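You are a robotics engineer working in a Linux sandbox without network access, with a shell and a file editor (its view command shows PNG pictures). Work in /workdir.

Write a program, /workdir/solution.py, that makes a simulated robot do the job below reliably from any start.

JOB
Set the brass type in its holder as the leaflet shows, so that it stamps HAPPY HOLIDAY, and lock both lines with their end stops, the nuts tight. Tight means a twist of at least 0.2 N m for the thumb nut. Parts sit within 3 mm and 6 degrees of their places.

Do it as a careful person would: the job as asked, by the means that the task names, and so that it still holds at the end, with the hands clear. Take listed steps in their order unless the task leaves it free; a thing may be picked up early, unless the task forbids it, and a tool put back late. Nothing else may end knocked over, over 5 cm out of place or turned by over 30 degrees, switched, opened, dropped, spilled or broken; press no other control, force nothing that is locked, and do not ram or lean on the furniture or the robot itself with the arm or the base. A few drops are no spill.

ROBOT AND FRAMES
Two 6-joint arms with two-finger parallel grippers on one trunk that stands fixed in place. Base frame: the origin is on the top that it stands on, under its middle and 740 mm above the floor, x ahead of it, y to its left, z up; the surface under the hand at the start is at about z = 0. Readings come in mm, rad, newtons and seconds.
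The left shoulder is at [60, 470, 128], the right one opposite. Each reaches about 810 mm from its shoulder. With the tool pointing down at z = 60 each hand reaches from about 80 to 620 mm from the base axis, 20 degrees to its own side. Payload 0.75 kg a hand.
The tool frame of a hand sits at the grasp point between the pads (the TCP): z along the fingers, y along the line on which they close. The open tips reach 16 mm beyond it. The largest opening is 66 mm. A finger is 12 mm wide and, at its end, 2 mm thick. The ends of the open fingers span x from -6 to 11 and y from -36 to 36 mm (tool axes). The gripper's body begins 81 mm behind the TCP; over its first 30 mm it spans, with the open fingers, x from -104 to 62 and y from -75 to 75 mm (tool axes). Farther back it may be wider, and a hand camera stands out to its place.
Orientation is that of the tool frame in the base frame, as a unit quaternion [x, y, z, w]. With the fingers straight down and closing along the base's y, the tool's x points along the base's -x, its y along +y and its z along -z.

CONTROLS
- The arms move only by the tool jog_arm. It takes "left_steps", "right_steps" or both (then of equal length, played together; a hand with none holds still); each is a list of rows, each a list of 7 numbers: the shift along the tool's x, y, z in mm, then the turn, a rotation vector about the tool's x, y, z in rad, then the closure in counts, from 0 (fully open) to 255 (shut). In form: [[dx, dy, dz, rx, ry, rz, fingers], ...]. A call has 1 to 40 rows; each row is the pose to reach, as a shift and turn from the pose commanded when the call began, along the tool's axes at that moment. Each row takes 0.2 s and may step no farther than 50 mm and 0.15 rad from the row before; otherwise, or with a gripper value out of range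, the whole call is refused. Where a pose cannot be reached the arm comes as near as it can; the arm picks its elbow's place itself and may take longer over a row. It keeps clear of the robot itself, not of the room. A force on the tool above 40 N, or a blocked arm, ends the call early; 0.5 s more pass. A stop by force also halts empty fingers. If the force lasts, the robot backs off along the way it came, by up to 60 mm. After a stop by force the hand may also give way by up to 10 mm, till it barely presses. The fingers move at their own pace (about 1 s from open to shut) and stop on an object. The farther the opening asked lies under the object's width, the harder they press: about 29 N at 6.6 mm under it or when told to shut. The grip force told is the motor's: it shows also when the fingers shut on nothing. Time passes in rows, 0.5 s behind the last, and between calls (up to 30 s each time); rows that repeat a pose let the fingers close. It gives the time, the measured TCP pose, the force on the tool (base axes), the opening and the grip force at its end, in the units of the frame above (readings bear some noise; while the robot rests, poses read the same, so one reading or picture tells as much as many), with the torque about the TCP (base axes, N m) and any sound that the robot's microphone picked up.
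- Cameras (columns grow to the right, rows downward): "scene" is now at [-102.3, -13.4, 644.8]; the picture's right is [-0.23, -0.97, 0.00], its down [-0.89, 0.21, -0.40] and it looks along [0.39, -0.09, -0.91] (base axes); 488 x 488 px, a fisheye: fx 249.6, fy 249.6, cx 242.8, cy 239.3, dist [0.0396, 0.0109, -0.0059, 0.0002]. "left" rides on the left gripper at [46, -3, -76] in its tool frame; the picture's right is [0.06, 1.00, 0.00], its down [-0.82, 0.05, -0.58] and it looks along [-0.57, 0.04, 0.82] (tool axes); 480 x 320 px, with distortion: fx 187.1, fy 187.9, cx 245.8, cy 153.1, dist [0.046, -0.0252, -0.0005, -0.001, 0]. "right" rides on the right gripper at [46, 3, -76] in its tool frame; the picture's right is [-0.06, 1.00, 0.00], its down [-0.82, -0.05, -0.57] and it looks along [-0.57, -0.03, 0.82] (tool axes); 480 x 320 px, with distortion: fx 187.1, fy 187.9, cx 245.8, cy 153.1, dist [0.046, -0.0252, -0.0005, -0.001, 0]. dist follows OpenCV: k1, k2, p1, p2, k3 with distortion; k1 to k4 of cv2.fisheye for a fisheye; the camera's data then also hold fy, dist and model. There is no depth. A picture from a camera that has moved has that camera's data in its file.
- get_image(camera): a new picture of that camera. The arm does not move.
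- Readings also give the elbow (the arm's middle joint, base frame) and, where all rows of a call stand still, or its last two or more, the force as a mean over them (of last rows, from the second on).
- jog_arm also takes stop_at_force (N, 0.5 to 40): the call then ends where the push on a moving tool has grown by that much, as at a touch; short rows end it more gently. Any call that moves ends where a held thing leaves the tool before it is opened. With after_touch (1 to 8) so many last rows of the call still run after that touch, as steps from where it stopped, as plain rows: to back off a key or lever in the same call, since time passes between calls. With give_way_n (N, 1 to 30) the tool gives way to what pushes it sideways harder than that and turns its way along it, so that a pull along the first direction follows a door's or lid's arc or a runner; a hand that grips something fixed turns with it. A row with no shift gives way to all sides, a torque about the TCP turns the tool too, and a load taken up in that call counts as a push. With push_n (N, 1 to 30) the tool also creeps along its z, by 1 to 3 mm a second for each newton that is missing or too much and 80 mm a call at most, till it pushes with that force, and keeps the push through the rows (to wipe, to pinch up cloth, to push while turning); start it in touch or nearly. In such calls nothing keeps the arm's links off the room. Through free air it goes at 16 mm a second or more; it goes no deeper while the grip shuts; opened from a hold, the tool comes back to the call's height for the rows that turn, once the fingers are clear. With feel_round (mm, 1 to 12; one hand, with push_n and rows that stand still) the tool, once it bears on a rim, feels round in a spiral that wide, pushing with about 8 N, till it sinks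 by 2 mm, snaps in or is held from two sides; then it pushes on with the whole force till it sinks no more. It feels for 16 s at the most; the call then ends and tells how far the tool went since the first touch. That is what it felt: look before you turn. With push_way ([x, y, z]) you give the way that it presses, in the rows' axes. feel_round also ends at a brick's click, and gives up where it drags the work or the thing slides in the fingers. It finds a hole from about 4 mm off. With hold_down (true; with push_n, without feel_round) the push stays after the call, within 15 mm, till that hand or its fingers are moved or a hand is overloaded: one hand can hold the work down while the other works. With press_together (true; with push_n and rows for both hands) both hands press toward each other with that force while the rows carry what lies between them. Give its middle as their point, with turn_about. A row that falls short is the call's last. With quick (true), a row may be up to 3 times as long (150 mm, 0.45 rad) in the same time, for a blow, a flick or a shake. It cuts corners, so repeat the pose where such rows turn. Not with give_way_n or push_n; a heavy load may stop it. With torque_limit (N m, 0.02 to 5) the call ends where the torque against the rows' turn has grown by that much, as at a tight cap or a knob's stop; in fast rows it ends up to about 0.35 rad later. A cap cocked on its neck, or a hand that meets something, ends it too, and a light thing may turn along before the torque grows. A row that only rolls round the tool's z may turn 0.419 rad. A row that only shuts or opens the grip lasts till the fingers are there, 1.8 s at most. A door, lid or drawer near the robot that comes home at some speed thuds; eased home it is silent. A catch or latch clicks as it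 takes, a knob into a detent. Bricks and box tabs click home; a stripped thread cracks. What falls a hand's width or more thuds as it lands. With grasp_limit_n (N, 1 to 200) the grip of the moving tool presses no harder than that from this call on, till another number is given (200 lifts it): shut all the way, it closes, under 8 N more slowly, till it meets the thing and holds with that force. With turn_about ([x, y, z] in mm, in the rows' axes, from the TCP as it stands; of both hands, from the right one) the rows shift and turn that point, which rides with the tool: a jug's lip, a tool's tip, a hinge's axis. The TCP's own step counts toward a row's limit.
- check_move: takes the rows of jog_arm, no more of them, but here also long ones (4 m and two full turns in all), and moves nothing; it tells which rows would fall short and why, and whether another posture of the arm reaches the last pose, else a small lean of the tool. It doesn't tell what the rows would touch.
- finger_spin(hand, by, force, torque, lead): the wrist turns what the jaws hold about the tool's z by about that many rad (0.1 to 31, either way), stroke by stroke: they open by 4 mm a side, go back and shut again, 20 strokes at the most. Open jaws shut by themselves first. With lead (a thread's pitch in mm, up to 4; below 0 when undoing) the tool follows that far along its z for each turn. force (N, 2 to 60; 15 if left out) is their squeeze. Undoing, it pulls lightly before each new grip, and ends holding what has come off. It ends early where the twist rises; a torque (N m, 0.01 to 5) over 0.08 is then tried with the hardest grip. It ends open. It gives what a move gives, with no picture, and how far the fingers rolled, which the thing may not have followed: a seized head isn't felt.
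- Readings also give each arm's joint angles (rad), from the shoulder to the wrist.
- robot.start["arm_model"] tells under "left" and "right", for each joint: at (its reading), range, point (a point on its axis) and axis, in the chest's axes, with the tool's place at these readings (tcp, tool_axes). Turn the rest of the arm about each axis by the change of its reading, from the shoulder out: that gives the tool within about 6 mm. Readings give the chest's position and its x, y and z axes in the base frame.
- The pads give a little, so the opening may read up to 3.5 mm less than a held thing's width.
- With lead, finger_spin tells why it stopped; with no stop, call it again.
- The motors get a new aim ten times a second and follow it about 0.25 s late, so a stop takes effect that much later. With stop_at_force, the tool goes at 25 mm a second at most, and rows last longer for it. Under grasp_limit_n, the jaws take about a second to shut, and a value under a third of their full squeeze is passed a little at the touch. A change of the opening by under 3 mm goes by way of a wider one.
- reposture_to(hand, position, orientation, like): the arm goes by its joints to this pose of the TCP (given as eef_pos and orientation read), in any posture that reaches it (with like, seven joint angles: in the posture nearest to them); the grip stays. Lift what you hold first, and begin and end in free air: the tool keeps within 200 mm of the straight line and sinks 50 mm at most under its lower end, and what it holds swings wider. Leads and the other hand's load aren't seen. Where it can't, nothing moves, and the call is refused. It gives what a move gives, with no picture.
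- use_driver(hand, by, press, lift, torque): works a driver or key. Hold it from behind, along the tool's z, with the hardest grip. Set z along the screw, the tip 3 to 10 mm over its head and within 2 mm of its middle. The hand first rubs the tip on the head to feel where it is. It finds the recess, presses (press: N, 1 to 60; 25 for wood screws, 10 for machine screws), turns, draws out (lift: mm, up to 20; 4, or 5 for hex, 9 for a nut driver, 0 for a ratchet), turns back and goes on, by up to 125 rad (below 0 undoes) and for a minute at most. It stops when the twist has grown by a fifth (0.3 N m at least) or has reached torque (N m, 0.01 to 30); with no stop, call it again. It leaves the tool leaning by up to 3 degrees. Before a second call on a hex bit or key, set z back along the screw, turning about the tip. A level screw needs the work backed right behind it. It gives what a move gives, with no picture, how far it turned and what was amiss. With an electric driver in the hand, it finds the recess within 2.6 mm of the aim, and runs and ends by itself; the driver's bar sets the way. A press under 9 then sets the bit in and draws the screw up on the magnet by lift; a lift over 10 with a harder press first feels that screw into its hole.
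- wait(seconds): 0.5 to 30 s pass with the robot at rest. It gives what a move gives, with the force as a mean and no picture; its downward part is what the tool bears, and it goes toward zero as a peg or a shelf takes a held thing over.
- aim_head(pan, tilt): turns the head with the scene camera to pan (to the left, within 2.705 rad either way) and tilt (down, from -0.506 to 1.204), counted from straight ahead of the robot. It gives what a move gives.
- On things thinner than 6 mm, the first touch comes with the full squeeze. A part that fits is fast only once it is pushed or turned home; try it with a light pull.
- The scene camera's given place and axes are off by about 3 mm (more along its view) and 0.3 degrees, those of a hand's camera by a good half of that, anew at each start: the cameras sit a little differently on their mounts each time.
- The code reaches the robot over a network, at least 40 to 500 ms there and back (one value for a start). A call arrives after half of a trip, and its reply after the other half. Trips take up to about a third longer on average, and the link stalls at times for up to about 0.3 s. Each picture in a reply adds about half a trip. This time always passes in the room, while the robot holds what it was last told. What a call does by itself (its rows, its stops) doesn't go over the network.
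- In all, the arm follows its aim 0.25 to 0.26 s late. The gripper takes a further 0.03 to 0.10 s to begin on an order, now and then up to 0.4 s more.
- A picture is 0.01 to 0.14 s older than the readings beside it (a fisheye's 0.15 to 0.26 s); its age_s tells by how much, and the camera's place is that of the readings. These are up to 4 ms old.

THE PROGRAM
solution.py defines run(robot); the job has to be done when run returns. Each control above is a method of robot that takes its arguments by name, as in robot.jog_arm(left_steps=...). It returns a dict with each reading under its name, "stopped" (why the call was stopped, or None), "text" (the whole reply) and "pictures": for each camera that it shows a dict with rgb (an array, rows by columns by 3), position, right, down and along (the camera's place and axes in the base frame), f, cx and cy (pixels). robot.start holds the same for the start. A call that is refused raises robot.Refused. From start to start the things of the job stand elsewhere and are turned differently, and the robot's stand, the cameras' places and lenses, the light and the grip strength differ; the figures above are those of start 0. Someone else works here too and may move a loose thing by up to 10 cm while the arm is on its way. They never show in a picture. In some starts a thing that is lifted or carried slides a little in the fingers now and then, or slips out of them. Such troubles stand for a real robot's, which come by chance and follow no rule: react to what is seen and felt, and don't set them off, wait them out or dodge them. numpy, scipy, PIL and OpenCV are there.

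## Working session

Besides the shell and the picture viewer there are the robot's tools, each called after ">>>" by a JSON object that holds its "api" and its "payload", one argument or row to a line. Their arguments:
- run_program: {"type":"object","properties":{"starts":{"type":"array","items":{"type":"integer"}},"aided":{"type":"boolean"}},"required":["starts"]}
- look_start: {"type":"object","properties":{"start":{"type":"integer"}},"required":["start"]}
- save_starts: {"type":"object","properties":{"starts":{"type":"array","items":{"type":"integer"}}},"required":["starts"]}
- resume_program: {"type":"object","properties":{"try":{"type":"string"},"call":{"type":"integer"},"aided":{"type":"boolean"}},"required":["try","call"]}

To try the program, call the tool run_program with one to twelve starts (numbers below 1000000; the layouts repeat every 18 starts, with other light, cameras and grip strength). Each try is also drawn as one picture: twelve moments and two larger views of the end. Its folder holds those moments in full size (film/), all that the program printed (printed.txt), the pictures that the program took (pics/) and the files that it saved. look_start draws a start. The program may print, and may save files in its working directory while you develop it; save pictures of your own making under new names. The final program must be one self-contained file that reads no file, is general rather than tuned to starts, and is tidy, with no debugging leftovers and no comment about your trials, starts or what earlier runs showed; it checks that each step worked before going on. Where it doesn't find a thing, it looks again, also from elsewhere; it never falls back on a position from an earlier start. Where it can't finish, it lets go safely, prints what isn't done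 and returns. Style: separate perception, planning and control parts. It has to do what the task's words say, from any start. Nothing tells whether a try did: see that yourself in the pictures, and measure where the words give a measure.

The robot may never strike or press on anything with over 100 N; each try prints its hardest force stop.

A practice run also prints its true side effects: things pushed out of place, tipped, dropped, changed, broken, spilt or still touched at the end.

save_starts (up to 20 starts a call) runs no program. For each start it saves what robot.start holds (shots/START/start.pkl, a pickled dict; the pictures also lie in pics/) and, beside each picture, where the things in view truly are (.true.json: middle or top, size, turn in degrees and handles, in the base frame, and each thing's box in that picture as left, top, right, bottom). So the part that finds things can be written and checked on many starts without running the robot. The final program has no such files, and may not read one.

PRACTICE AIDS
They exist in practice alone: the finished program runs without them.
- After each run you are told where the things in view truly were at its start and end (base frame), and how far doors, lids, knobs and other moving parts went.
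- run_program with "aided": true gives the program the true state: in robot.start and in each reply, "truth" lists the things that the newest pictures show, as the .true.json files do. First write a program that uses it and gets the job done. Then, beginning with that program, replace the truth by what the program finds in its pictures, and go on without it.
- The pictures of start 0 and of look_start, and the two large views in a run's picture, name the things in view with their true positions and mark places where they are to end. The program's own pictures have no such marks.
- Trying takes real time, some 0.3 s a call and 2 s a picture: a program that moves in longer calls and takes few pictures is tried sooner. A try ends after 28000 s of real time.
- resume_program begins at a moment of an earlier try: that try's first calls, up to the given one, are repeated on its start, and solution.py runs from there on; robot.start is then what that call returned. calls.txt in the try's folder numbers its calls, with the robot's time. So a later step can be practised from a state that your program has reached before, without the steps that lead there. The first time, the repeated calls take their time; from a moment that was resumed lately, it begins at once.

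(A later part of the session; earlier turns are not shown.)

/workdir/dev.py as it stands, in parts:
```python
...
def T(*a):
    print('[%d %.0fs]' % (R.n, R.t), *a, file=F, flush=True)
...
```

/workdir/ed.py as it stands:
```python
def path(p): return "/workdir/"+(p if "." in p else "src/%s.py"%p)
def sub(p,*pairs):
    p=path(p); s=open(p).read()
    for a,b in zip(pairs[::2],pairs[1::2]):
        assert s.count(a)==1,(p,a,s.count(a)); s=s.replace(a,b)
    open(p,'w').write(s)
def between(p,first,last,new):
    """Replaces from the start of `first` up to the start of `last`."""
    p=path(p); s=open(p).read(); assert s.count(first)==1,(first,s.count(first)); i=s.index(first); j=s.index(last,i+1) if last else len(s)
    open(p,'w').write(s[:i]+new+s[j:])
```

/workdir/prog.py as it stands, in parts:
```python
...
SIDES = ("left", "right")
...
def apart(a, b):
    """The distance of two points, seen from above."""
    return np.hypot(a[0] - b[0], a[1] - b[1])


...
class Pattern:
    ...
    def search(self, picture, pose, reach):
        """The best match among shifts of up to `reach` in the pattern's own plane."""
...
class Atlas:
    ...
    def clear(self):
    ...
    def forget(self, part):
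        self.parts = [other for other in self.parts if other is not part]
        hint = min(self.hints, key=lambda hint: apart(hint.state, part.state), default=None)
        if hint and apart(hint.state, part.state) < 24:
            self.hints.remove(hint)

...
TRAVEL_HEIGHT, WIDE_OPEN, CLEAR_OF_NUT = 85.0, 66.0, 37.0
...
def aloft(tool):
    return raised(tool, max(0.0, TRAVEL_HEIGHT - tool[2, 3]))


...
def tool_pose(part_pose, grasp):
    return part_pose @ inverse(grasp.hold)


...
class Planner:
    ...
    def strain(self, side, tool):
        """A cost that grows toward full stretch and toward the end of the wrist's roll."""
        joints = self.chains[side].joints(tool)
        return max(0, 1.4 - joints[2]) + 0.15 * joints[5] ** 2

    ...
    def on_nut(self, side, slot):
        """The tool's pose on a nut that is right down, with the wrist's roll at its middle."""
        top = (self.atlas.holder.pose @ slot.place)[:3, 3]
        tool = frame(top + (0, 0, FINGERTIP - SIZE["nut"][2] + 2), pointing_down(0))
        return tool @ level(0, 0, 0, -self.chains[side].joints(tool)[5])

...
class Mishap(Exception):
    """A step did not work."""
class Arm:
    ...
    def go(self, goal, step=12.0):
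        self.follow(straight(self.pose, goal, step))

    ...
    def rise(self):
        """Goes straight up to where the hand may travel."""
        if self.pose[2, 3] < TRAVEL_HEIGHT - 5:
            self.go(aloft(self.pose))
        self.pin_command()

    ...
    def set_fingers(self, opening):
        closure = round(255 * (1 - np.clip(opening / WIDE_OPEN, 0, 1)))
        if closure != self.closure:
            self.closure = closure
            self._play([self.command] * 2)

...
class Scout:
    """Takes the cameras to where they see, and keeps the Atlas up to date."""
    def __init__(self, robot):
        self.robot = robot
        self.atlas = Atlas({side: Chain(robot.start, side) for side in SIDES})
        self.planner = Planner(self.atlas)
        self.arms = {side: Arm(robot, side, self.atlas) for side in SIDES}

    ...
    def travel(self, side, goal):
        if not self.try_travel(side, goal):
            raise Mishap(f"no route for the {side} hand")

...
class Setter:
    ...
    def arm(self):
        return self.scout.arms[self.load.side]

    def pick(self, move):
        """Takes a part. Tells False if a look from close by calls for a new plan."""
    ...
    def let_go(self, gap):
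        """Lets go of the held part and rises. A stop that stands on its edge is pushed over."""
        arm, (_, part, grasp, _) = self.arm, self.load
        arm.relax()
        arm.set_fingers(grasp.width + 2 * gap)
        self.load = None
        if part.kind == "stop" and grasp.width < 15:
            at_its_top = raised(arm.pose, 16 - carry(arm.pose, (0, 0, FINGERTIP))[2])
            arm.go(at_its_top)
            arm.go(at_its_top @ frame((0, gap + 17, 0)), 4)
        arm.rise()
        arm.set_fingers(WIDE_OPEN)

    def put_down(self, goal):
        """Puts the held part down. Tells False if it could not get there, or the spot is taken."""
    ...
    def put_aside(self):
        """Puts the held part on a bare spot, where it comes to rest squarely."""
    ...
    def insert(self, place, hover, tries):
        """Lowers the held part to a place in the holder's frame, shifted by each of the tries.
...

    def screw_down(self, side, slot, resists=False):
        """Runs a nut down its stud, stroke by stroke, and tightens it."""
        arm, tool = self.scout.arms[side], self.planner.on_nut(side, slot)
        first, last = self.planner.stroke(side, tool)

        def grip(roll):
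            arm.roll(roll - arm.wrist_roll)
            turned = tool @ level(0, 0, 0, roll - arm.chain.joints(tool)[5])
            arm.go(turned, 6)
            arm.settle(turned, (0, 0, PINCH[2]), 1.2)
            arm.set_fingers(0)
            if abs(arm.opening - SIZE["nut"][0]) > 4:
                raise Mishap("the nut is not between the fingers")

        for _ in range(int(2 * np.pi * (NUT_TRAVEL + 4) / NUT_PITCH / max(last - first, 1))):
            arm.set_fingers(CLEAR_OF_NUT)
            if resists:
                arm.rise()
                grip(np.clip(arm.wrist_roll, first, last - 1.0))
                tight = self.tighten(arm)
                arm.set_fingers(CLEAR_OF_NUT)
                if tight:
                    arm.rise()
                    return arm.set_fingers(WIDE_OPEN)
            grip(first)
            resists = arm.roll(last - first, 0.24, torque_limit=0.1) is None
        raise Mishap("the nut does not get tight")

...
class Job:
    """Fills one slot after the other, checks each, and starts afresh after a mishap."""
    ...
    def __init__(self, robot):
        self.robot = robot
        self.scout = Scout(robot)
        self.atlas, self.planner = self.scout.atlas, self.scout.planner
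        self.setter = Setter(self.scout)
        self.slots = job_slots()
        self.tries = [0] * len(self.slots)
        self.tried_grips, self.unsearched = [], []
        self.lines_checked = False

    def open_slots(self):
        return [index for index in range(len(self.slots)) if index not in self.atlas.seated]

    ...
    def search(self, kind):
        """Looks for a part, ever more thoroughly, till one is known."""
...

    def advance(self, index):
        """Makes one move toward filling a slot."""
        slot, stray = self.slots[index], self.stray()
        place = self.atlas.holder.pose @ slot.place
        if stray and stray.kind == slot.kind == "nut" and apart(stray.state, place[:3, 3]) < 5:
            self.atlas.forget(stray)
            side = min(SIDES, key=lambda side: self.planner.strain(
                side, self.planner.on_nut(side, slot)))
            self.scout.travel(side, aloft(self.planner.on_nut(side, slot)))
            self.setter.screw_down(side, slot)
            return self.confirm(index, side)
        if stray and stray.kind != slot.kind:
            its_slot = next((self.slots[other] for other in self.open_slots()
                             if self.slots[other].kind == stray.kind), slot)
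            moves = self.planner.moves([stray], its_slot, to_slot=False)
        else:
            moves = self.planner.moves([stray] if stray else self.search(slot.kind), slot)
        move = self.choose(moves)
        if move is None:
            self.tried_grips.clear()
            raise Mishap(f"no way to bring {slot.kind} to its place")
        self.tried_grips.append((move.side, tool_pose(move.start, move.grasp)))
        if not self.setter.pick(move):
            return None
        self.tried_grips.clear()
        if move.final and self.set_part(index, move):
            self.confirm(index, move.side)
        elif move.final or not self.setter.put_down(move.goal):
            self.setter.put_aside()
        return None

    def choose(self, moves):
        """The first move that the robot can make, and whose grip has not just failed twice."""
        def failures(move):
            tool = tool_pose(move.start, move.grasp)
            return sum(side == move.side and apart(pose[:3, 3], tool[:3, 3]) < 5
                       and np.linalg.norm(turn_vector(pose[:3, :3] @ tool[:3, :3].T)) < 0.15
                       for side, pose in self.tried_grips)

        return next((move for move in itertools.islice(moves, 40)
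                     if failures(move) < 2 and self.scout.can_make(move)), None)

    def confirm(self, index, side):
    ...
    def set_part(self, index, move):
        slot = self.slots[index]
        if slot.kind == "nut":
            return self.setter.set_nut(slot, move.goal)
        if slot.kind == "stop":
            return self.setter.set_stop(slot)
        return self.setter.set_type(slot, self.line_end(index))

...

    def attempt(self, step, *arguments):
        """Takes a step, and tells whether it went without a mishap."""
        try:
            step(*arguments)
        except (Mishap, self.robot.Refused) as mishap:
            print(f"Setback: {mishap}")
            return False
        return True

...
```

```bash
cd /workdir; cat src/5_plan.py src/6_arm.py
```

```text
# =============================================================================
# Planning: what is in the way
# =============================================================================

class Room:
    """All that the hand must keep clear of, as upright boxes with rounded corners."""

    def __init__(self, atlas, without=None):
        self.atlas = atlas
        holder, table = atlas.holder.pose, atlas.table
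        solids = [(frame(), (5000, 5000), 0),
                  (holder @ frame((PLATE_MIDDLE, 0, PLATE_TOP)), PLATE_SIZE, 0.5),
                  (holder @ frame((15 - (RAIL_LENGTH + 15) / 2, 0, RAIL_TOP)),
                   (RAIL_LENGTH + 15, 90), 0)]
        solids += [(holder @ frame((STUD_X, y, STUD_TOP)), (0, 0), 3) for _, y in LINES]
        solids += [(holder @ frame((x, y, RAIL_TOP)), (0, 0), 8)
                   for x in BOLT_X for y in (-BOLT_Y, BOLT_Y)]
        for pose, (length, width) in table.trays:
            solids.append((raised(pose, TRAY_FLOOR), (length, width), 0))
            for sign in (-1, 1):
                solids += [(pose @ frame((sign * (length / 2 - 3), 0, TRAY_RIM)), (0, width), 6),
                           (pose @ frame((0, sign * (width / 2 - 3), TRAY_RIM)), (length, 0), 6)]
        if atlas.leaflet is not None:
            slope = LEAFLET_HEIGHT / np.cos(LEAFLET_LEAN)
            face = atlas.leaflet @ frame(rotation=rot("y", LEAFLET_LEAN - np.pi / 2))
            solids.append((face @ frame((slope / 2, 0, 8)), (slope + 10, LEAFLET_WIDTH), 15))
            wall = atlas.leaflet[0, 3] + LEAFLET_TO_WALL
            solids.append((frame((wall + 500, 0, 1000)), (1000, 5000), 0))
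        solids += [(raised(pose, BYSTANDER_HEIGHT), size, 5) for pose, size in table.bystanders]
        solids += [(frame((x, y, top)), (0, 0), radius) for x, y, top, radius in ROBOT_BODY]
        for part in atlas.known():
            if part is not without:
                round_part = part.kind == "nut"
                solids.append((part.pose, (0, 0) if round_part else part.size[:2], 13 * round_part))
        solids += [(hint.pose, hint.size[:2], 4) for hint in atlas.unexplained()]
        self.poses = np.array([inverse(pose)[:3] for pose, _, _ in solids])
        self.half = np.array([size for _, size, _ in solids], float)[:, :, None] / 2
        self.radius = np.array([radius for _, _, radius in solids], float)[:, None]

    def admits(self, side, tool, opening, margin=0.0):
        """Whether an arm can take a pose with ease, and with room for its hand and forearm.

        A margin below zero is for going on with a plan that has shifted a little.
        """
        chain = self.atlas.chains[side]
        joints = chain.joints(tool)
        if not chain.at_ease(joints - self.atlas.offsets(side), lenient=margin < 0):
            return False
        outline = hand_outline(opening)
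        forearm = np.linspace(*chain.links(joints)[1][2:4], 8)
        points = np.vstack([carry(tool, outline[:, :3]), forearm])
        local = self.poses[:, :, :3] @ points.T + self.poses[:, :, 3:]
        beside = np.linalg.norm(np.maximum(np.abs(local[:, :2]) - self.half, 0), axis=1)
        clearance = np.maximum(beside - self.radius, local[:, 2]).min(0)
        return bool(np.all(clearance > np.r_[outline[:, 3], [40] * len(forearm)] + margin))


# =============================================================================
# Planning: routes, views, grasps and moves
# =============================================================================

TRAVEL_HEIGHT, WIDE_OPEN, CLEAR_OF_NUT = 85.0, 66.0, 37.0

Slot = namedtuple("Slot", "kind place")
Grasp = namedtuple("Grasp", "hold width gap turn tilt shift cost")
Move = namedtuple("Move", "side part start grasp goal final")


def job_slots():
    """Every part's place in the holder's frame, in the leaflet's order."""
    slots = []
    for text, y in LINES:
        widths = np.array([TYPE_WIDTH[sign] for sign in text])
        slots += [Slot(sign, frame((x, y, PLATE_TOP + SIZE[sign][2])))
                  for sign, x in zip(text, widths / 2 - widths.cumsum())]
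    for kind, under in (("stop", 0), ("nut", SIZE["stop"][2])):
        slots += [Slot(kind, frame((STUD_X, y, PLATE_TOP + under + SIZE[kind][2])))
                  for _, y in LINES]
    return slots


def pointing_down(yaw, tilt=0.0):
    return rot("z", yaw) @ rot("y", np.pi + tilt)


def aloft(tool):
    return raised(tool, max(0.0, TRAVEL_HEIGHT - tool[2, 3]))


def straight(start, goal, step):
    """Poses along a line, after the start and up to the goal."""
    shift, turn = goal[:3, 3] - start[:3, 3], turn_vector(goal[:3, :3] @ start[:3, :3].T)
    count = int(max(np.linalg.norm(shift) / step, np.linalg.norm(turn) / 0.1)) + 1
    return [frame(start[:3, 3] + share * shift, turn_matrix(share * turn) @ start[:3, :3])
            for share in np.arange(1, count + 1) / count]


def tool_pose(part_pose, grasp):
    return part_pose @ inverse(grasp.hold)


def squeezed(hold, planned):
    """A part's pose in the tool once the fingers have centred and squared it."""
    turn = turn_vector(hold[:3, :3] @ planned[:3, :3].T)
    return frame((hold[0, 3], planned[1, 3], hold[2, 3]), rot("y", turn[1]) @ planned[:3, :3])


def make_grasp(part, turn, tilt, depth, gap, shift=0.0, cost=0.0):
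    """A pinch at some depth under a part's top, `shift` along the part's x from its middle."""
    pinch = PINCH * (part.kind != "nut", 1, 1)
    tool = frame((shift, 0, -depth), pointing_down(*np.radians([turn, tilt]))) @ frame(-pinch)
    width = part.size[0 if turn % 180 == 90 else 1]
    cost += abs(tilt) / 12 + 0.1 * (7 - gap) ** 2
    return Grasp(inverse(tool), width, gap, turn, tilt, shift, cost)


def grasps(part):
    """The ways to take a part from above, the best first."""
    turns = {"nut": range(0, 360, 30), "stop": (0, 180)}.get(part.kind, (0, 90, 180, 270))
    deepest = min(8.5, part.size[2] - 6)
    found = []
    for turn, tilt, shallower, gap, off_middle in itertools.product(
            turns, (0, -12, 12, -24, 24, -36, 36), (0, 1.5, 3), (7, 4, 2.5),
            (0, -22, 22) if part.kind == "stop" else (0,)):
        off_neighbour = min(0, part.size[0] / 2 - 8.5) * (turn % 180 == 0)
        found.append(make_grasp(part, turn, tilt, deepest - shallower, gap,
                                off_middle + off_neighbour, shallower + abs(off_middle) / 10))
    return sorted(found, key=lambda grasp: grasp.cost)


def tipping_grasps(part):
    """The ways to take a lying block whose x points to its glyph, leaning so as to turn it up."""
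    depth = part.size[2] - np.clip(part.size[2] / 2, 9.3, 10.5)
    return [make_grasp(part, turn, tilt, depth, gap) for gap in (7, 4)
            for turn, tilt in ((0, 36), (180, -42), (0, 28), (180, -34))]


class Planner:
    """Chooses where the hands go, given all that the Atlas knows."""

    def __init__(self, atlas):
        self.atlas, self.chains = atlas, atlas.chains

    def parking(self, side):
        """A pose high up at the arm's own side, out of the other arm's way and of the view."""
        shoulder = self.chains[side].shoulder
        yaw = np.sign(shoulder[1]) * 1.1
        return frame((*(shoulder + rot("z", yaw) @ (210, 0, 0))[:2], 250), pointing_down(yaw))

    def drawn_in(self, side, tool, radius, height):
        """A pose brought nearer to the shoulder and higher, but not turned."""
        shoulder = self.chains[side].shoulder
        out = (tool[:3, 3] - shoulder)[:2]
        out *= min(1, radius / np.linalg.norm(out))
        return frame((*(shoulder[:2] + out), max(height, tool[2, 3])), tool[:3, :3])

    def _swing(self, side, start, goal):
        """Poses for which the joints turn evenly and the height changes evenly."""
        chain = self.chains[side]
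        first, last = chain.joints(start), chain.joints(goal)
        turn = np.abs(last - first)
        count = int(max(np.linalg.norm(goal[:3, 3] - start[:3, 3]) / 28,
                        turn[0] / 0.06, (turn[0] + turn[3] + turn[5]) / 0.12, turn[4] / 0.1) + 0.99)
        path = []
        for share in np.arange(1, count + 1) / max(count, 1):
            path.append(chain.pose(first + share * (last - first)))
            path[-1][2, 3] = start[2, 3] + share * (goal[2, 3] - start[2, 3])
        return path

    def routes(self, side, start, goal, opening, margins=(20, 0, -3)):
        """Paths that lead up, across and down from one pose to another, the roomiest first."""
        room, up, over = Room(self.atlas), aloft(start), aloft(goal)
        detours, offered = ((700, 0), (480, 115), (400, 140), (320, 170), (250, 220)), set()
        for margin, detour in itertools.product(margins, detours):
            stations = [up, *(self.drawn_in(side, end, *detour) for end in (up, over)), over]
            across = sum((self._swing(side, *leg) for leg in itertools.pairwise(stations)), [])
            away = [min(apart(pose[:3, 3], end[:3, 3]) for end in (up, over)) for pose in across]
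            if detour not in offered and all(
                    room.admits(side, pose, opening, min(margin, 0.12 * distance))
                    for pose, distance in zip(across, away)):
                offered.add(detour)
                yield straight(start, up, 12) + across + straight(over, goal, 12)

    def retreat(self, side, start):
        """Poses that lead up, straight back toward the shoulder, and round to the parking pose."""
        up = aloft(start)
        back = self.drawn_in(side, up, 260, 220)
        return (straight(start, up, 12) + straight(up, back, 28)
                + self._swing(side, back, self.parking(side)))

    def practice_point(self, side):
        """The middle of a group of things that an arm reaches with ease."""
        points = np.array([hint.state[:3] for hint in self.atlas.hints if hint.kind == "block"])
        near = np.linalg.norm(points[:, None] - points, axis=-1) < 95
        reach = np.linalg.norm((points - self.chains[side].shoulder)[:, :2], axis=1)
        best = np.argmax(near.sum(1) - np.maximum(np.abs(reach - 370) - 70, 0) / 30)
        return points[near[best]].mean(0)

    def strain(self, side, tool):
        """A cost that grows toward full stretch and toward the end of the wrist's roll."""
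        joints = self.chains[side].joints(tool)
        return max(0, 1.4 - joints[2]) + 0.15 * joints[5] ** 2

    def views(self, point, sides=SIDES, earlier=(), yaws=range(0, 360, 30),
              tilts=(0, -15, 15, -30, 30), aim=(0, 0, 68), margin=3.0):
        """Poses that put a point at `aim` in the tool's frame, unlike earlier ones if they can."""
        room, found = Room(self.atlas), []
        for side, yaw, tilt in itertools.product(sides, yaws, tilts):
            tool = frame(point, pointing_down(*np.radians([yaw, tilt]))) @ inverse(frame(aim))
            novelty = min([2.0] + [np.linalg.norm(turn_vector(tool[:3, :3] @ pose[:3, :3].T))
                                   for pose in earlier])
            found.append((self.strain(side, tool) + abs(tilt) / 40 - 1.5 * novelty, side, tool))
        return ((side, tool) for _, side, tool in sorted(found, key=lambda view: view[0])
                if room.admits(side, tool, WIDE_OPEN, margin))

    def on_nut(self, side, slot):
        """The tool's pose on a nut that is right down, with the wrist's roll at its middle."""
        top = (self.atlas.holder.pose @ slot.place)[:3, 3]
        tool = frame(top + (0, 0, FINGERTIP - SIZE["nut"][2] + 2), pointing_down(0))
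        return tool @ level(0, 0, 0, -self.chains[side].joints(tool)[5])

    def stroke(self, side, tool):
        """The least and the greatest roll of the wrist to which a hand can turn where it is."""
        room, rolls = Room(self.atlas), np.linspace(-2.7, 2.7, 55)
        free = [room.admits(side, tool @ level(0, 0, 0, roll), CLEAR_OF_NUT) for roll in rolls]
        runs = [[roll for roll, _ in run] for is_free, run in
                itertools.groupby(zip(rolls, free), key=lambda pair: pair[1]) if is_free]
        longest = max(runs, key=len, default=[0.0])
        return longest[0], longest[-1]

    @staticmethod
    def can_grasp(room, side, pose, grasp, margin=0.0):
        tool = tool_pose(pose, grasp)
        return (room.admits(side, tool, grasp.width + 2 * grasp.gap, margin)
                and room.admits(side, aloft(tool), WIDE_OPEN, margin))

    def _grips(self, room, pose, choice):
        """Each way in which a hand can take a part, with the best depth and gap for it."""
        taken = set()
        for grasp, side in itertools.product(choice, SIDES):
            way = side, grasp.turn, grasp.tilt, grasp.shift
            if way not in taken and self.can_grasp(room, side, pose, grasp):
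                taken.add(way)
                yield side, grasp

    def moves(self, parts, slot, to_slot=True):
        """Moves that bring one of these parts to a slot, or else nearer to it; the best first."""
        rooms = {part: Room(self.atlas, part) for part in parts}
        standing = [part for part in parts if part.posture == "standing"]
        lying = [part for part in parts if part not in standing]
        direct = [move for part in standing * to_slot
                  for move in self._direct(rooms[part], part, part.pose, slot)]
        found = itertools.chain(sorted(direct, key=self._cost),
                                *(self._relays(rooms[part], part, slot) for part in standing),
                                *(self._rightings(rooms[part], part) for part in lying),
                                *(self._relays(rooms[part], part, slot) for part in lying))
        return filter(self._has_routes, found)

    def _has_routes(self, move):
        start, goal = (aloft(tool_pose(pose, move.grasp)) for pose in (move.start, move.goal))
        legs = ((self.parking(move.side), start, WIDE_OPEN), (start, goal, move.grasp.width))
        return all(any(self.routes(move.side, *leg, margins=(0,))) for leg in legs)

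    def _cost(self, move):
        return move.grasp.cost + sum(self.strain(move.side, tool_pose(pose, move.grasp))
                                     for pose in (move.start, move.goal))

    def _direct(self, room, part, pose, slot, most=np.inf):
        """Moves from a pose into the slot."""
        goal = self.atlas.holder.pose @ slot.place
        choice = [grasp for grasp in grasps(part)
                  if grasp.cost < most and self._suits_slot(part.kind, grasp)]
        goal_turns = np.arange(0, 2 * np.pi, np.pi / 3) if part.kind == "nut" else (0,)
        for start_turn in (0, np.pi) if part.kind in SAME_WHEN_TURNED else (0,):
            start = pose @ level(0, 0, 0, start_turn)
            for side, grasp in self._grips(room, start, choice):
                end = min((goal @ level(0, 0, 0, turn) for turn in goal_turns),
                          key=lambda end: self.strain(side, tool_pose(end, grasp)))
                if self.can_grasp(room, side, end, grasp._replace(gap=3)):
                    yield Move(side, part, start, grasp, end, True)

    @staticmethod
    def _suits_slot(kind, grasp):
        """Type and stops are set held across the channel, leaning away from the bar if at all."""
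        tool = inverse(grasp.hold)
        if kind == "nut":
            return grasp.tilt == 0
        return abs(tool[1, 1]) > 0.9 and -0.01 < tool[0, 2] < 0.45 and abs(tool[0, 3]) < 15

    def is_free(self, part, spot):
        """Whether a part has room on a spot, as far as other loose things go."""
        return all(apart(spot, other.state) > (part.size[0] + other.size[0]) / 2 + 22
                   for other in self.atlas.parts + self.atlas.unexplained() if other is not part)

    def _spots(self, part, near):
        """Bare places of the table, the nearest to a point first, well spread."""
        chosen = []
        for spot in sorted(self.atlas.table.bare_spots(58 if part.kind == "stop" else 42),
                           key=lambda spot: apart(spot, near)):
            if all(apart(spot, other) > 50 for other in chosen) and self.is_free(part, spot):
                chosen.append(spot)
                if len(chosen) == 14:
                    break
        return chosen

    def hiding_places(self):
        """Points that cover the table as far as the arms reach."""
        points = (grid(330, 550, 110) + (230, 0, 15)).reshape(-1, 3)
        return [point for point in points
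                if TableView.in_reach(point) and not self.atlas.is_printed(frame(point))]

    def _rests(self, room, side, grasp, spots, posed, suits=lambda goal: True):
        """For each spot, the easiest pose in which a hand can put a part there."""
        for spot in spots:
            goals = sorted((level(*spot, 0, yaw) @ posed for yaw in np.radians(range(0, 360, 30))),
                           key=lambda goal: self.strain(side, tool_pose(goal, grasp)))
            yield from itertools.islice((goal for goal in goals if self.can_grasp(
                room, side, goal, grasp) and suits(goal)), 1)

    def aside(self, side, part, grasp, near):
        """Poses on bare spots in which a held part can be put down as it was."""
        return self._rests(Room(self.atlas), side, grasp, self._spots(part, near),
                           frame((0, 0, part.size[2])))

    def _relays(self, room, part, slot):
        """Moves to a bare spot from which the part can be taken further."""
        def leads_on(most, pose):
            if part.posture == "standing":
                return any(self._direct(room, part, pose, slot, most))
            return any(self._grips(room, pose, tipping_grasps(part)[:2]))

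        grips = list(itertools.islice(self._grips(room, part.pose, grasps(part)), 10))
        spots = self._spots(part, (self.atlas.holder.pose @ slot.place)[:3, 3])
        for most, (side, grasp) in itertools.product((0.5, 3.0), grips):
            goals = self._rests(room, side, grasp, spots, frame((0, 0, part.size[2])),
                                functools.partial(leads_on, most))
            for goal in itertools.islice(goals, 3):
                yield Move(side, part, part.pose, grasp, goal, False)

    def _rightings(self, room, part):
        """Moves that turn a lying block up, so far that it falls on its foot when let go.

        A stop is only put on a bare spot.
        """
        length, _, height = part.size
        spots = self._spots(part, part.state)
        choice, posed = grasps(part), frame((0, 0, height))
        if part.kind == "block":
            choice = tipping_grasps(part)
            posed = (frame((0, 0, max(1, 9 - length / 2)), rot("y", np.radians(-80)))
                     @ frame((length / 2, 0, height)))
        for side, grasp in self._grips(room, part.pose, choice):
            for goal in itertools.islice(self._rests(room, side, grasp, spots, posed), 3):
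                yield Move(side, part, part.pose, grasp, goal, False)
# =============================================================================
# Control: one arm
# =============================================================================

class Mishap(Exception):
    """A step did not work."""


class Arm:
    """Takes a hand to true poses, making up for the arm's reading errors, sag and friction."""

    def __init__(self, robot, side, atlas):
        self.robot, self.side, self.atlas = robot, side, atlas
        self.chain = atlas.chains[side]
        self.closure = 0
        self.joints = self.opening = self.time = self.command = None
        self.command_known = False
        self._note(robot.start)
        self.lose_command()

    def _note(self, reply):
        joints = np.array(reply[f"{self.side}_joint angles"])[Chain.JOINTS] * self.chain.signs
        rest = reply[f"{self.side}_eef_pos"] - self.chain.pose(joints)[:3, 3]
        self.joints = joints + np.linalg.pinv(self.chain.jacobian(joints)[:3]) @ rest
        self.opening, self.time = reply[f"{self.side}_opening"], reply["time_s"]

    @property
    def pose(self):
        return self.chain.pose(self.joints + self.atlas.offsets(self.side))

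    @property
    def wrist_roll(self):
        return self.joints[5] + self.atlas.offsets(self.side)[5]

    def _aim(self, joints, way=np.zeros(6, int)):
        """The command that takes each joint to a reading from below (1) or above (-1)."""
        reach = apart(self.chain.links(joints)[1][3], self.chain.shoulder)
        forward = np.radians([0.25, -0.12, 0.3, 0.42, 0.4, 0.28])
        backward = np.radians([-0.25, -0.004 * reach, -1.1, -0.42, -0.55, -0.28])
        lead = (forward + backward) / 2 + 0.45 * way * (forward - backward)
        return joints + lead

    def lose_command(self):
        """After a call that ended by itself, the command can only be guessed."""
        self.command, self.command_known = self.chain.pose(self._aim(self.joints)), False

    def pin_command(self):
        """Sets a guessed command anew where the hand is. This needs free air."""
        if self.command_known:
            return
        aim = self._aim(self.joints)
        pose = self.chain.pose(aim)
        try:
            self._note(self.robot.reposture_to(
                hand=self.side, position=pose[:3, 3].tolist(),
                orientation=Rotation.from_matrix(pose[:3, :3]).as_quat().tolist(),
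                like=np.insert(aim * self.chain.signs, 2, 0).tolist()))
        except self.robot.Refused:
            return
        self.command, self.command_known = pose, True

    def _rows(self, commands):
        steps = [inverse(self.command) @ pose for pose in commands]
        return [[*step[:3, 3].tolist(), *turn_vector(step[:3, :3]).tolist(), self.closure]
                for step in steps]

    def can_follow(self, *paths):
        """Asks the robot whether it gets along paths that pass its body without meeting itself."""
        poses = [pose for path in paths for pose in path[::-(len(path) // 18 + 1)][::-1]]
        if all(pose[2, 3] > 200 or min(apart(pose[:3, 3], body) for body in
                                       ((0, 0), self.chain.shoulder)) > 260 for pose in poses):
            return True
        offsets = self.atlas.offsets(self.side)
        rows = self._rows([self.chain.pose(self.chain.joints(pose) - offsets) for pose in poses])
        last = np.zeros(3)
        for row in rows:
            turn = np.array(row[3:6])
            other_way_round = turn * (1 - 2 * np.pi / max(np.linalg.norm(turn), 1e-9))
            last = min(turn, other_way_round, key=lambda turn: np.linalg.norm(turn - last))
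            row[3:6] = last.tolist()
        rows = list(itertools.takewhile(lambda row: np.linalg.norm(row[3:6]) < 5.3, rows))
        return "fall short" not in self.robot.check_move(**{f"{self.side}_steps": rows})["text"]

    def _play(self, commands):
        while commands:
            rows = list(itertools.takewhile(lambda row: np.linalg.norm(row[3:6]) < 2.6,
                                            self._rows(commands[:40])))
            reply = self.robot.jog_arm(**{f"{self.side}_steps": rows})
            self._note(reply)
            if reply["stopped"] or "approached as far as" in reply["text"]:
                self.lose_command()
                raise Mishap(f"the {self.side} arm stopped: {reply['stopped'] or 'out of reach'}")
            self.command, commands = commands[len(rows) - 1], commands[len(rows):]

    def _drive(self, postures, extra_lead=np.zeros((3, 6))):
        """Goes through postures, and ends in ever shorter steps so as not to overshoot."""
        steps = np.diff([self.joints, *postures], axis=0)
        ways = np.sign(steps).astype(int) * (np.abs(steps) > 3e-4)
        aims = [self._aim(joints, way) + extra_lead[way, np.arange(6)]
                for joints, way in zip(postures, ways)]
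        halvings = int(np.clip(np.log2(np.abs(steps[-1]).max() / 8e-4 + 1), 1, 5))
        aims[-1:-1] = [aims[-1] - steps[-1] / 2 ** count for count in range(1, halvings + 1)]
        aims += [aims[-1], self._aim(postures[-1])]
        commands = [self.command]
        for aim in aims:
            commands += straight(commands[-1], self.chain.pose(aim), 45)
        self._play(commands[1:])
        return ways[-1]

    def follow(self, path):
        offsets = self.atlas.offsets(self.side)
        self._drive([self.chain.joints(pose) - offsets for pose in path])

    def go(self, goal, step=12.0):
        self.follow(straight(self.pose, goal, step))

    def miss(self, goal, point=PINCH):
        """How far a point of the tool is from where a goal has it."""
        return carry(goal, point) - carry(self.pose, point)

    def settle(self, goal, point=PINCH, tolerance=0.35):
        """Brings a point of the tool to its place. Small errors are left to shoulder and wrist."""
        extra_lead = np.zeros((3, 6))
        for _ in range(6):
            miss, twist = self.miss(goal, point), turn_vector(goal[:3, :3] @ self.pose[:3, :3].T)
            if (np.hypot(*miss[:2]) < tolerance and abs(miss[2]) < tolerance + 0.5
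                    and abs(twist[2]) < 0.015 and np.hypot(*twist[:2]) < 0.025):
                return
            before = self.joints
            true_joints = before + self.atlas.offsets(self.side)
            change = self.chain.joints(goal) - true_joints
            if np.linalg.norm(miss) < 3 and np.hypot(*twist[:2]) < 0.02:
                slopes = self.chain.jacobian(true_joints, point)[[0, 1, 2, 5]]
                change = np.zeros(6)
                if abs(miss[2]) > tolerance + 0.3:
                    change[1] = miss[2] / slopes[2, 1]
                rest = np.r_[miss, twist[2]] - slopes @ change
                change[3:] = np.linalg.solve(slopes[[0, 1, 3], 3:], rest[[0, 1, 3]])
            way = self._drive([before + change], extra_lead=extra_lead)
            short = np.clip(before + change - self.joints, -0.004, 0.004) * np.abs(way)
            extra_lead[way, np.arange(6)] += 0.6 * short

    def rise(self):
        """Goes straight up to where the hand may travel."""
        if self.pose[2, 3] < TRAVEL_HEIGHT - 5:
            self.go(aloft(self.pose))
        self.pin_command()

    def relax(self):
        """Takes the strain out of the arm where it stands."""
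        self._drive([self.joints])

    def set_fingers(self, opening):
        closure = round(255 * (1 - np.clip(opening / WIDE_OPEN, 0, 1)))
        if closure != self.closure:
            self.closure = closure
            self._play([self.command] * 2)

    def roll(self, angle, step=0.4, **limit):
        """Rolls the hand about its axis. Gives the twist that it meets, or None if stopped."""
        count = int(abs(angle) / step) + 1
        rows = [[0, 0, 0, 0, 0, float(angle * min(row / count, 1)), self.closure]
                for row in range(1, count + 3)]
        reply = self.robot.jog_arm(**{f"{self.side}_steps": rows}, **limit)
        self._note(reply)
        if reply["stopped"]:
            self.lose_command()
            return None
        self.command = self.command @ level(0, 0, 0, angle)
        return -np.dot(reply[f"{self.side}_ft_torque"], self.pose[:3, 2])

    def picture(self):
        data = self.robot.get_image(camera=self.side)["pictures"][self.side]
        picture = HandPicture(data, self.side, self.chain, self.opening)
        self.joints = picture.joints
        self.atlas.correct(picture)
        return picture
```

```bash
cd /workdir; cat dev.py hooks.py x_drop.py sm.sh tr.sh ed.py; cat t24.py
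```

```text
"""Development wrapper: traces to trace.txt, checkpoints for resume_program."""
import sys, os, pickle, time, traceback, json, importlib.util
import numpy as np
np.set_printoptions(suppress=True, linewidth=200, precision=2)
spec = importlib.util.spec_from_file_location('prog', '/workdir/prog.py'); prog = importlib.util.module_from_spec(spec); sys.modules['prog'] = prog; spec.loader.exec_module(prog)
from prog import *
F = None; R = None; T0 = time.time(); CAP = float(open('/workdir/cap.txt').read())
def T(*a):
    print('[%d %.0fs]' % (R.n, R.t), *a, file=F, flush=True)
class Proxy:
    def __init__(s, robot): s.r = robot; s.n = 0; s.t = 0; s.start = robot.start; s.Refused = robot.Refused; s.truth = None
    def __getattr__(s, name):
        f = getattr(s.r, name)
        def call(**kw):
            if time.time() - T0 > CAP: raise SystemExit('dev time cap')
            s.n += 1
            rep = f(**kw); s.t = rep.get('time_s', s.t); s.last = rep
            if rep.get('truth'): s.truth = rep['truth']
            if rep.get('stopped') or name in ('finger_spin',): T('REPLY', name, rep['stopped'], '|', ' / '.join(l for l in rep['text'].split('\n') if not l.startswith(('left', 'right', 'chest', 'head', 'time'))))
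            elif 'sound' in rep.get('text', '') or 'heard' in rep.get('text', ''): T('SOUND', [l for l in rep['text'].split('\n') if 'sound' in l or 'heard' in l])
            return rep
        return call
def wrapm(cls, name, before=None, after=None):
    if not hasattr(cls, name): return
    f = getattr(cls, name)
    def g(*a, **k):
        c = before(*a, **k) if before else None
        r = f(*a, **k)
        if after: after(r, c, *a, **k)
        return r
    setattr(cls, name, g)
def d(R_): return np.degrees(turn_vector(R_))
def ps(P): return '%s yaw %.0f' % (P[:3, 3].round(1), np.degrees(yaw_of(P)))
def _robots(job, robot):
    job.robot = job.scout.robot = robot
    for a in job.scout.arms.values(): a.robot = robot
def checkpoint(job, tag):
    saved = job.robot; rd = job.atlas.reader; job.atlas.reader = None; _robots(job, None)
    tb = job.atlas.table
    if not hasattr(tb, 'file'):
        tb.file = os.path.abspath('table_%d.pkl' % R.n); pickle.dump(tb, open(tb.file, 'wb'))
    job.atlas.table = tb.file
    pickle.dump(job, open('ck_%d.pkl' % R.n, 'wb'))
    job.atlas.reader = rd; job.atlas.table = tb; _robots(job, saved)
    T('=== checkpoint', tag)
def restore(path, robot=None):
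    job = pickle.load(open(path, 'rb')); job.atlas.reader = GlyphReader(); job.atlas.table = pickle.load(open(job.atlas.table, 'rb'))
    _robots(job, robot)
    return job
def install():
    exec(open('/workdir/hooks.py').read(), globals())
def run(robot):
    global F, R
    F = open('trace.txt', 'w'); R = Proxy(robot); install(); t0 = time.time()
    cfg = json.load(open('/workdir/resume.json')) if os.path.exists('/workdir/resume.json') else {}
    try:
        if robot.start.get('time_s', 0) > 1 and cfg:
            import shutil; shutil.copy('/workdir/runs/%s/start.pkl' % cfg['try'], 'start.pkl')
            R.n = cfg['call']; job = restore('/workdir/runs/%s/ck_%d.pkl' % (cfg['try'], cfg['call']), R)
            globals().update(job=job, robot=R); exec(cfg.get('code', 'job.work(); job.finish()'), globals())
        else:
            pickle.dump(robot.start, open('start.pkl', 'wb')); prog.run(R)
    except BaseException:
        T(traceback.format_exc()); print(traceback.format_exc().strip().split(chr(10))[-1][:200])
    print('calls', R.n, 'sim %.0f' % R.t, 'real %.0f' % (time.time() - t0))
def _adv(job, index):
    checkpoint(job, '%d %s' % (index, job.slots[index].kind))
wrapm(Job, 'advance', before=_adv)
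wrapm(Job, 'start_afresh', before=lambda job: checkpoint(job, 'afresh'))
wrapm(Job, 'finish', before=lambda job: checkpoint(job, 'finish'))
def _held(ok, c, s, m):
    if ok: T('  held opening', s.arm.opening, 'hold-plan', s.load.grasp.hold[:3, 3] - m.grasp.hold[:3, 3], d(s.load.grasp.hold[:3, :3] @ m.grasp.hold[:3, :3].T))
    else: T('  REPLAN')
wrapm(Setter, 'pick', before=lambda s, m: T('pick', m.side, m.part.kind, m.part.posture, ps(m.start), 'tilt', m.grasp.tilt, 'gap', m.grasp.gap, 'cost %.1f' % m.grasp.cost, 'final' if m.final else 'relay ' + ps(m.goal)), after=_held)
wrapm(Setter, 'put_aside', before=lambda s: T('ASIDE'))
wrapm(Setter, 'insert', after=lambda r, c, *a: T('  inserted', r))
wrapm(Setter, 'tighten', after=lambda r, c, *a: T('  tight', r)); Setter.tighten = staticmethod(Setter.tighten)
wrapm(Scout, 'examine', after=lambda r, c, s, h: T('EXAMINE', h.state))
wrapm(Scout, 'view_table', after=lambda r, c, s: T('TABLE parts', ''.join(p.kind[0] for p in s.atlas.parts), 'unexplained', [(h.kind, h.state[:2].round()) for h in s.atlas.unexplained()] if s.atlas.parts else len(s.atlas.hints)))
wrapm(Job, 'prepare', after=lambda r, c, s: T('SURVEY parts', ''.join(sorted(p.kind[0] for p in s.atlas.parts)), 'unexplained', [(h.kind, h.state[:2].round()) for h in s.atlas.unexplained()]))
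wrapm(Arm, 'settle', before=lambda a, goal, point=PINCH, tolerance=.35: (R.n, a.miss(goal, point)),
      after=lambda r, c, a, goal, point=PINCH, tolerance=.35: T('  settle', c[1], '->', a.miss(goal, point), d(goal[:3, :3] @ a.pose[:3, :3].T), 'n', R.n - c[0]))
wrapm(Arm, 'go', after=lambda r, c, a, goal, *x, **k: T('  go z %.1f miss(holder axes)' % goal[2, 3], a.miss(goal) @ a.atlas.holder.pose[:3, :3], d(goal[:3, :3] @ a.pose[:3, :3].T), 'F', R.last.get(a.side + '_contact_force'), 'op', a.opening) if goal[2, 3] < 84 else None)
wrapm(Arm, 'roll', after=lambda r, c, a, angle, *x, **k: T('  roll %.2f' % angle, r if r is None else '%.2f' % r, 'q6 %.2f' % a.joints[5], carry(inverse(a.atlas.holder.pose), carry(a.pose, (0, 0, 12))), 'op', a.opening))
def _pic(p, c, a):
    T('  picture', a.side, ps(a.pose))
    pickle.dump((p.side, p.opening, p.pose, p.joints, a.pose), open('pic_%d.pkl' % R.n, 'wb'))
wrapm(Arm, 'picture', after=_pic)
wrapm(Atlas, 'absorb', after=lambda r, c, A, p, **k: T('  seen', ''.join(q.kind if len(q.kind) == 1 else '(%s)' % q.kind for q in r), 'parts', len(A.parts), 'unexpl', len(A.unexplained()), 'words', A.words_seen(p.side), 'off', np.degrees(A.offsets(p.side)), A.errors[p.side][6:9], 'holder', A.holder.state[:2], '%.2f' % np.degrees(A.holder.state[3])))
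_fit = Pattern.fit
def _pfit(s, *a, **k):
    m = _fit(s, *a, **k); Pattern.last = m.score; return m
Pattern.fit = _pfit
wrapm(prog, 'find_mark', after=lambda m, c, pic, kind, *a: T('  mark', kind, '%.2f' % Pattern.last, None if m is None else (m[:2, 3], '%.1f' % np.degrees(yaw_of(m)))))
wrapm(prog, 'find_stop', after=lambda m, c, pic, pose, reach, on_steel=False: on_steel and T('  mark stop-set', '%.2f' % Pattern.last, None if m is None else ((inverse(pose) @ m.pose)[:2, 3], '%.1f' % np.degrees(yaw_of(inverse(pose) @ m.pose)))))
wrapm(prog, 'find_outlines', after=lambda r, c, pic, kind, *a: T('  blocks', [(kind, ps(p), s.round()) for p, s in r]))
def _fallen(r, c, *a):
    pose, size = r
    T('  FALLEN', len(a[0]), ps(pose), size.round(1), np.round([glyph_likeness(a[0], pose @ level(0, 0, 0, q * np.pi / 2), size[[1, 0, 2]] if q % 2 else size) for q in range(4)], 2))
    pickle.dump(([(np.uint8(p.rgb - 4), {k: v for k, v in vars(p).items() if k not in ('rgb', 'channel')}) for p in a[0]], a[1:]), open('fallen_%d.pkl' % R.n, 'wb'))
wrapm(prog, 'find_fallen', after=_fallen)
_mi = Mishap.__init__
def _mishap(s, *a):
    _mi(s, *a); T('MISHAP', *a)
Mishap.__init__ = _mishap
START = int(os.getcwd().split('start')[-1])
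_plan = json.load(open('/workdir/plan.json')).get(str(START))
if _plan: wrapm(Job, 'work', before=lambda job: exec(_plan, globals(), dict(job=job)))
exec(open('/workdir/x_drop.py').read(), globals())
wrapm(Arm, 'can_follow', after=lambda r, c, a, *p: None if r else T('  CANNOT', a.side, ps(p[-1][-1]), R.last['text'].split('(', 1)[-1][:60]))
wrapm(Scout, 'view_table', after=lambda r, c, s: R.truth and T('TRUTH', [(t['name'].split()[-1], t['centre'], t.get('tilt'), t.get('yaw')) for t in (R.truth if isinstance(R.truth, list) else R.truth['things']) if t.get('tilt')]))
# dev experiment: drop parts on purpose, then let the job recover them
def drop_test(job, seed):
    rng=np.random.default_rng(seed); A=job.atlas; P=job.planner
    full=job_slots(); widths=np.array([TYPE_WIDTH[k] for k in 'OLID'])
    job.slots=[Slot(k,frame((x,-25.,PLATE_TOP+23))) for k,x in zip('OLID',widths/2-widths.cumsum())]+[full[15],full[17]]
    job.tries=[0]*6
    for slot,where in zip(job.slots,rng.permutation(['table','table','tray','holder']).tolist()+['table','table']):
        parts=[p for p in A.parts if p.kind==slot.kind]
        if not parts: continue
        try:
            m=job.choose(P.moves(parts,slot))
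            if not m or not job.setter.pick(m): continue
            arm=job.setter.arm
            for k in range(200):
                if where=='table': sp=A.table.bare_spots(30); s=sp[rng.integers(len(sp))]
                elif where=='tray': s=carry(A.table.trays[rng.integers(len(A.table.trays))][0],(*rng.uniform(-50,50,2),0))[:2]
                else: s=carry(A.holder.pose,(rng.uniform(-170,10),rng.uniform(-45,45),0))[:2]
                a=rng.uniform(0,6.3); tool=frame((*s,85),pointing_down(rng.uniform(0,6.3),rng.uniform(-.25,.25))); end=frame((40*np.cos(a),40*np.sin(a),0))@tool
                R_=Room(A)
                if R_.admits(m.side,tool,66,5) and R_.admits(m.side,end,66,5) and apart(s,(0,0))>170 and apart(np.abs(s),(60,470))>230 and job.scout.try_travel(m.side,tool): break
            T('DROP',slot.kind,where,s); arm.closure=0; arm.go(end,20); job.setter.load=None
        except Mishap: job.free_hands()
    job.recover(job.start_afresh)
#!/bin/bash
# sm.sh run [from] [n]: summary lines
./tr.sh $1 ${2:-0} ${4:-99999} "zzzz" | grep -E "EXAMINE|blocks|FALLEN|MISHAP|\] pick|TABLE|SURVEY|DROP|TRUTH|REPLAN|ASIDE|inserted|tight|SOUND" | grep -v "blocks \[\]" | head -${3:-50}
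#!/bin/bash
# tr.sh run [from-call] [to-call] [exclude-regex]
awk -v a=${2:-0} -v b=${3:-99999} '{n=substr($1,2)+0; if ($1 ~ /^\[/) k=(n>=a&&n<=b); if (k) print}' /workdir/runs/$1/trace.txt | grep -Ev "${4:-picture|  seen|~~|\^\^}" | sed -E 's/array//g; s/ +/ /g; s/\[ /[/g; s/ \]/]/g; s/miss\(holder axes\)/miss/' | cut -c1-${W:-190}
def path(p): return "/workdir/"+(p if "." in p else "src/%s.py"%p)
def sub(p,*pairs):
    p=path(p); s=open(p).read()
    for a,b in zip(pairs[::2],pairs[1::2]):
        assert s.count(a)==1,(p,a,s.count(a)); s=s.replace(a,b)
    open(p,'w').write(s)
def between(p,first,last,new):
    """Replaces from the start of `first` up to the start of `last`."""
    p=path(p); s=open(p).read(); assert s.count(first)==1,(first,s.count(first)); i=s.index(first); j=s.index(last,i+1) if last else len(s)
    open(p,'w').write(s[:i]+new+s[j:])
# offline smoke test of the planner with a saved survey
import pickle,time,glob
from prog import *
import pics
np.set_printoptions(suppress=True,linewidth=170,precision=2)
run='010_start3'
st=pickle.load(open(f'runs/{run}/start.pkl','rb'))
A=Atlas({s:Chain(st,s) for s in SIDES}); P=Planner(A)
for c,f in sorted(pics.files(run).items()):
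    if c>81: break
    p=pics.load(run,c)
    if 'scene' in f: A.take_table(TableView(p)); print(A.holder.state,len(A.hints),A.table.trays[0])
    else: A.absorb(p)
print(''.join(sorted(p.kind[0] for p in A.parts)),[(h.kind,h.state) for h in A.unexplained()])
for i,slot in enumerate(job_slots()):
    t=time.time(); m=next(P.moves([p for p in A.parts if p.kind==slot.kind],slot),None)
    print(slot.kind,m and (m.side,m.final,m.grasp.tilt,m.grasp.gap),'%.1fs'%(time.time()-t))
    if slot.kind=='nut': print(P.stroke(m.side,P.on_nut(m.side,slot)))
    if m: A.forget(m.part); A.seated[i]=Part.at(slot.kind,A.holder.pose@slot.place)
for h,w in ((10,22),(22,10),(18,22)):
    b=Part('I',[250,-20,h,1.],(23.,w,h),'lying'); A.parts.append(b); m=next(P.moves([b],job_slots()[0]),None); print(m and (m.side,m.grasp.tilt,m.goal)); A.parts.remove(b)
print(len(P.hiding_places()))
```

```bash
cd /workdir; cp -r src src_bak4; cat > /tmp/e.py <<'EOF'
import sys; sys.path.insert(0,'/workdir')
from ed import *
between('7_job','    def advance(self, index):','    def choose(self, moves):','''    def advance(self, index):
        """Makes one move toward filling a slot."""
        slot, stray = self.slots[index], self.stray()
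        place = self.atlas.holder.pose @ slot.place
        if stray and stray.kind == slot.kind == "nut" and apart(stray.state, place[:3, 3]) < 5:
            self.atlas.forget(stray)
            self.confirm(index, self.setter.go_on_with_nut(slot))
        elif stray and stray.kind != slot.kind:
            self.make(index, self.choose(self.clearing_moves(stray)))
        else:
            parts = [stray] if stray else self.search(slot.kind)
            moves = itertools.chain(self.planner.moves(parts, slot),
                                    *map(self.clearing_moves, self.neighbours(parts)))
            self.make(index, self.choose(moves))

    def neighbours(self, parts):
        """The parts that crowd some others, but for spare type, which has to stay where it is."""
        needed = [self.slots[index].kind for index in self.open_slots()] + ["block"]
        return [other for other in self.atlas.parts if other.kind in needed and any(
            0 < apart(other.state, part.state) < (other.size[0] + part.size[0]) / 2 + 20
            for part in parts)]

    def clearing_moves(self, part):
        """Moves that take a part out of the way."""
        slots = [self.slots[index] for index in self.open_slots()]
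        its_slot = next((slot for slot in slots if slot.kind == part.kind), slots[0])
        yield from self.planner.moves([part], its_slot, to_slot=False)

    def make(self, index, move):
        if move is None:
            self.tried_grips.clear()
            raise Mishap(f"no way to bring {self.slots[index].kind} to its place")
        self.tried_grips.append((move.side, tool_pose(move.start, move.grasp)))
        if self.setter.pick(move):
            self.tried_grips.clear()
            if move.final and self.set_part(index, move):
                self.confirm(index, move.side)
            elif move.final or not self.setter.put_down(move.goal):
                self.setter.put_aside()

''')
sub('7_job','''    def screw_down(self, side, slot, resists=False):''','''    def go_on_with_nut(self, slot):
        """Tightens a nut that is on its stud already. Gives the side that did it."""
        side = min(SIDES, key=lambda side: self.planner.strain(
            side, self.planner.on_nut(side, slot)))
        self.scout.travel(side, aloft(self.planner.on_nut(side, slot)))
        self.screw_down(side, slot)
        return side

    def screw_down(self, side, slot, resists=False):''',
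'''                    arm.rise()
                    return arm.set_fingers(WIDE_OPEN)
''','''                    arm.rise()
                    arm.set_fingers(WIDE_OPEN)
                    return
''',
'''    def attempt(self, step, *arguments):
        """Takes a step, and tells whether it went without a mishap."""
        try:
            step(*arguments)
        except (Mishap, self.robot.Refused) as mishap:
''','''    @staticmethod
    def attempt(step, *arguments):
        """Takes a step, and tells whether it worked. No fault may keep a hand from letting go."""
        try:
            step(*arguments)
        except Exception as mishap:
''','''        self.robot = robot
        self.scout = Scout(robot)''','''        self.scout = Scout(robot)''')
sub('dev.py','job.robot = job.scout.robot = robot','job.scout.robot = robot','saved = job.robot;','saved = job.scout.robot;')
EOF
python3 /tmp/e.py; cat >> hooks.py <<'EOF'
_att = Job.attempt
def _attempt(step, *a):
    def traced():
        try: step(*a)
        except Mishap: raise
        except Exception: T('MISHAP CRASH', traceback.format_exc()); raise
    return _att(traced)
Job.attempt = staticmethod(_attempt)
EOF
python3 build.py; grep -n "self.robot" src/7_job.py; awk 'length>100 {print FILENAME": "FNR}' src/*.py; python3 -m pyflakes prog.py 2>&1 | head; time python3 t24.py
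```

```text
15:        self.robot = robot
74:            self.robot.aim_head(pan=pan, tilt=tilt)
75:            self.robot.wait(seconds=0.5)
76:            table = TableView(Picture(self.robot.get_image(camera="scene")["pictures"]["scene"]))
src/2_pictures.py: 454
python3.13: No module named pyflakes
[317.86  20.86   0.    -1.58] 20 (array([[  0.03,  -1.  ,   0.  , 301.33],
       [  1.  ,   0.03,   0.  , 334.99],
       [  0.  ,   0.  ,   1.  ,   0.  ],
       [  0.  ,   0.  ,   0.  ,   1.  ]]), array([214.02, 135.58]))
**AADEHHILNOPPYYnnss []
* ('left', True, 0, 7) 0.3s
H ('left', True, 0, 7) 0.4s
A ('left', True, -24, 7) 0.4s
P ('left', True, 0, 7) 0.2s
P ('left', True, 0, 7) 0.1s
Y ('left', True, 0, 7) 0.2s
* ('left', True, -12, 7) 0.2s
H ('left', True, -24, 4) 0.3s
O ('right', True, 0, 7) 0.1s
L ('left', True, 0, 7) 0.2s
I ('right', False, 0, 7) 0.7s
D ('left', True, 0, 7) 0.2s
A ('left', False, 12, 7) 0.5s
Y ('right', False, 0, 7) 0.3s
stop ('left', True, 0, 7) 0.5s
stop ('left', True, 0, 7) 0.3s
nut ('left', True, 0, 7) 0.5s
(np.float64(-2.7), np.float64(2.7))
nut ('left', True, 0, 7) 0.3s
(np.float64(-2.7), np.float64(2.7))
('left', 0, array([[ -0.,   1.,   0., 120.],
       [ -1.,  -0.,   0., -80.],
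       [  0.,   0.,   1.,  10.],
       [  0.,   0.,   0.,   1.]]))
('left', -24, array([[ -0.,   1.,   0., 120.],
       [ -1.,  -0.,   0., -80.],
       [  0.,   0.,   1.,  22.],
       [  0.,   0.,   0.,   1.]]))
('left', 0, array([[ -0.,   1.,   0., 120.],
       [ -1.,  -0.,   0., -80.],
       [  0.,   0.,   1.,  18.],
       [  0.,   0.,   0.,   1.]]))
61
real	0m21.595s
user	0m27.277s
sys	0m0.464s
```

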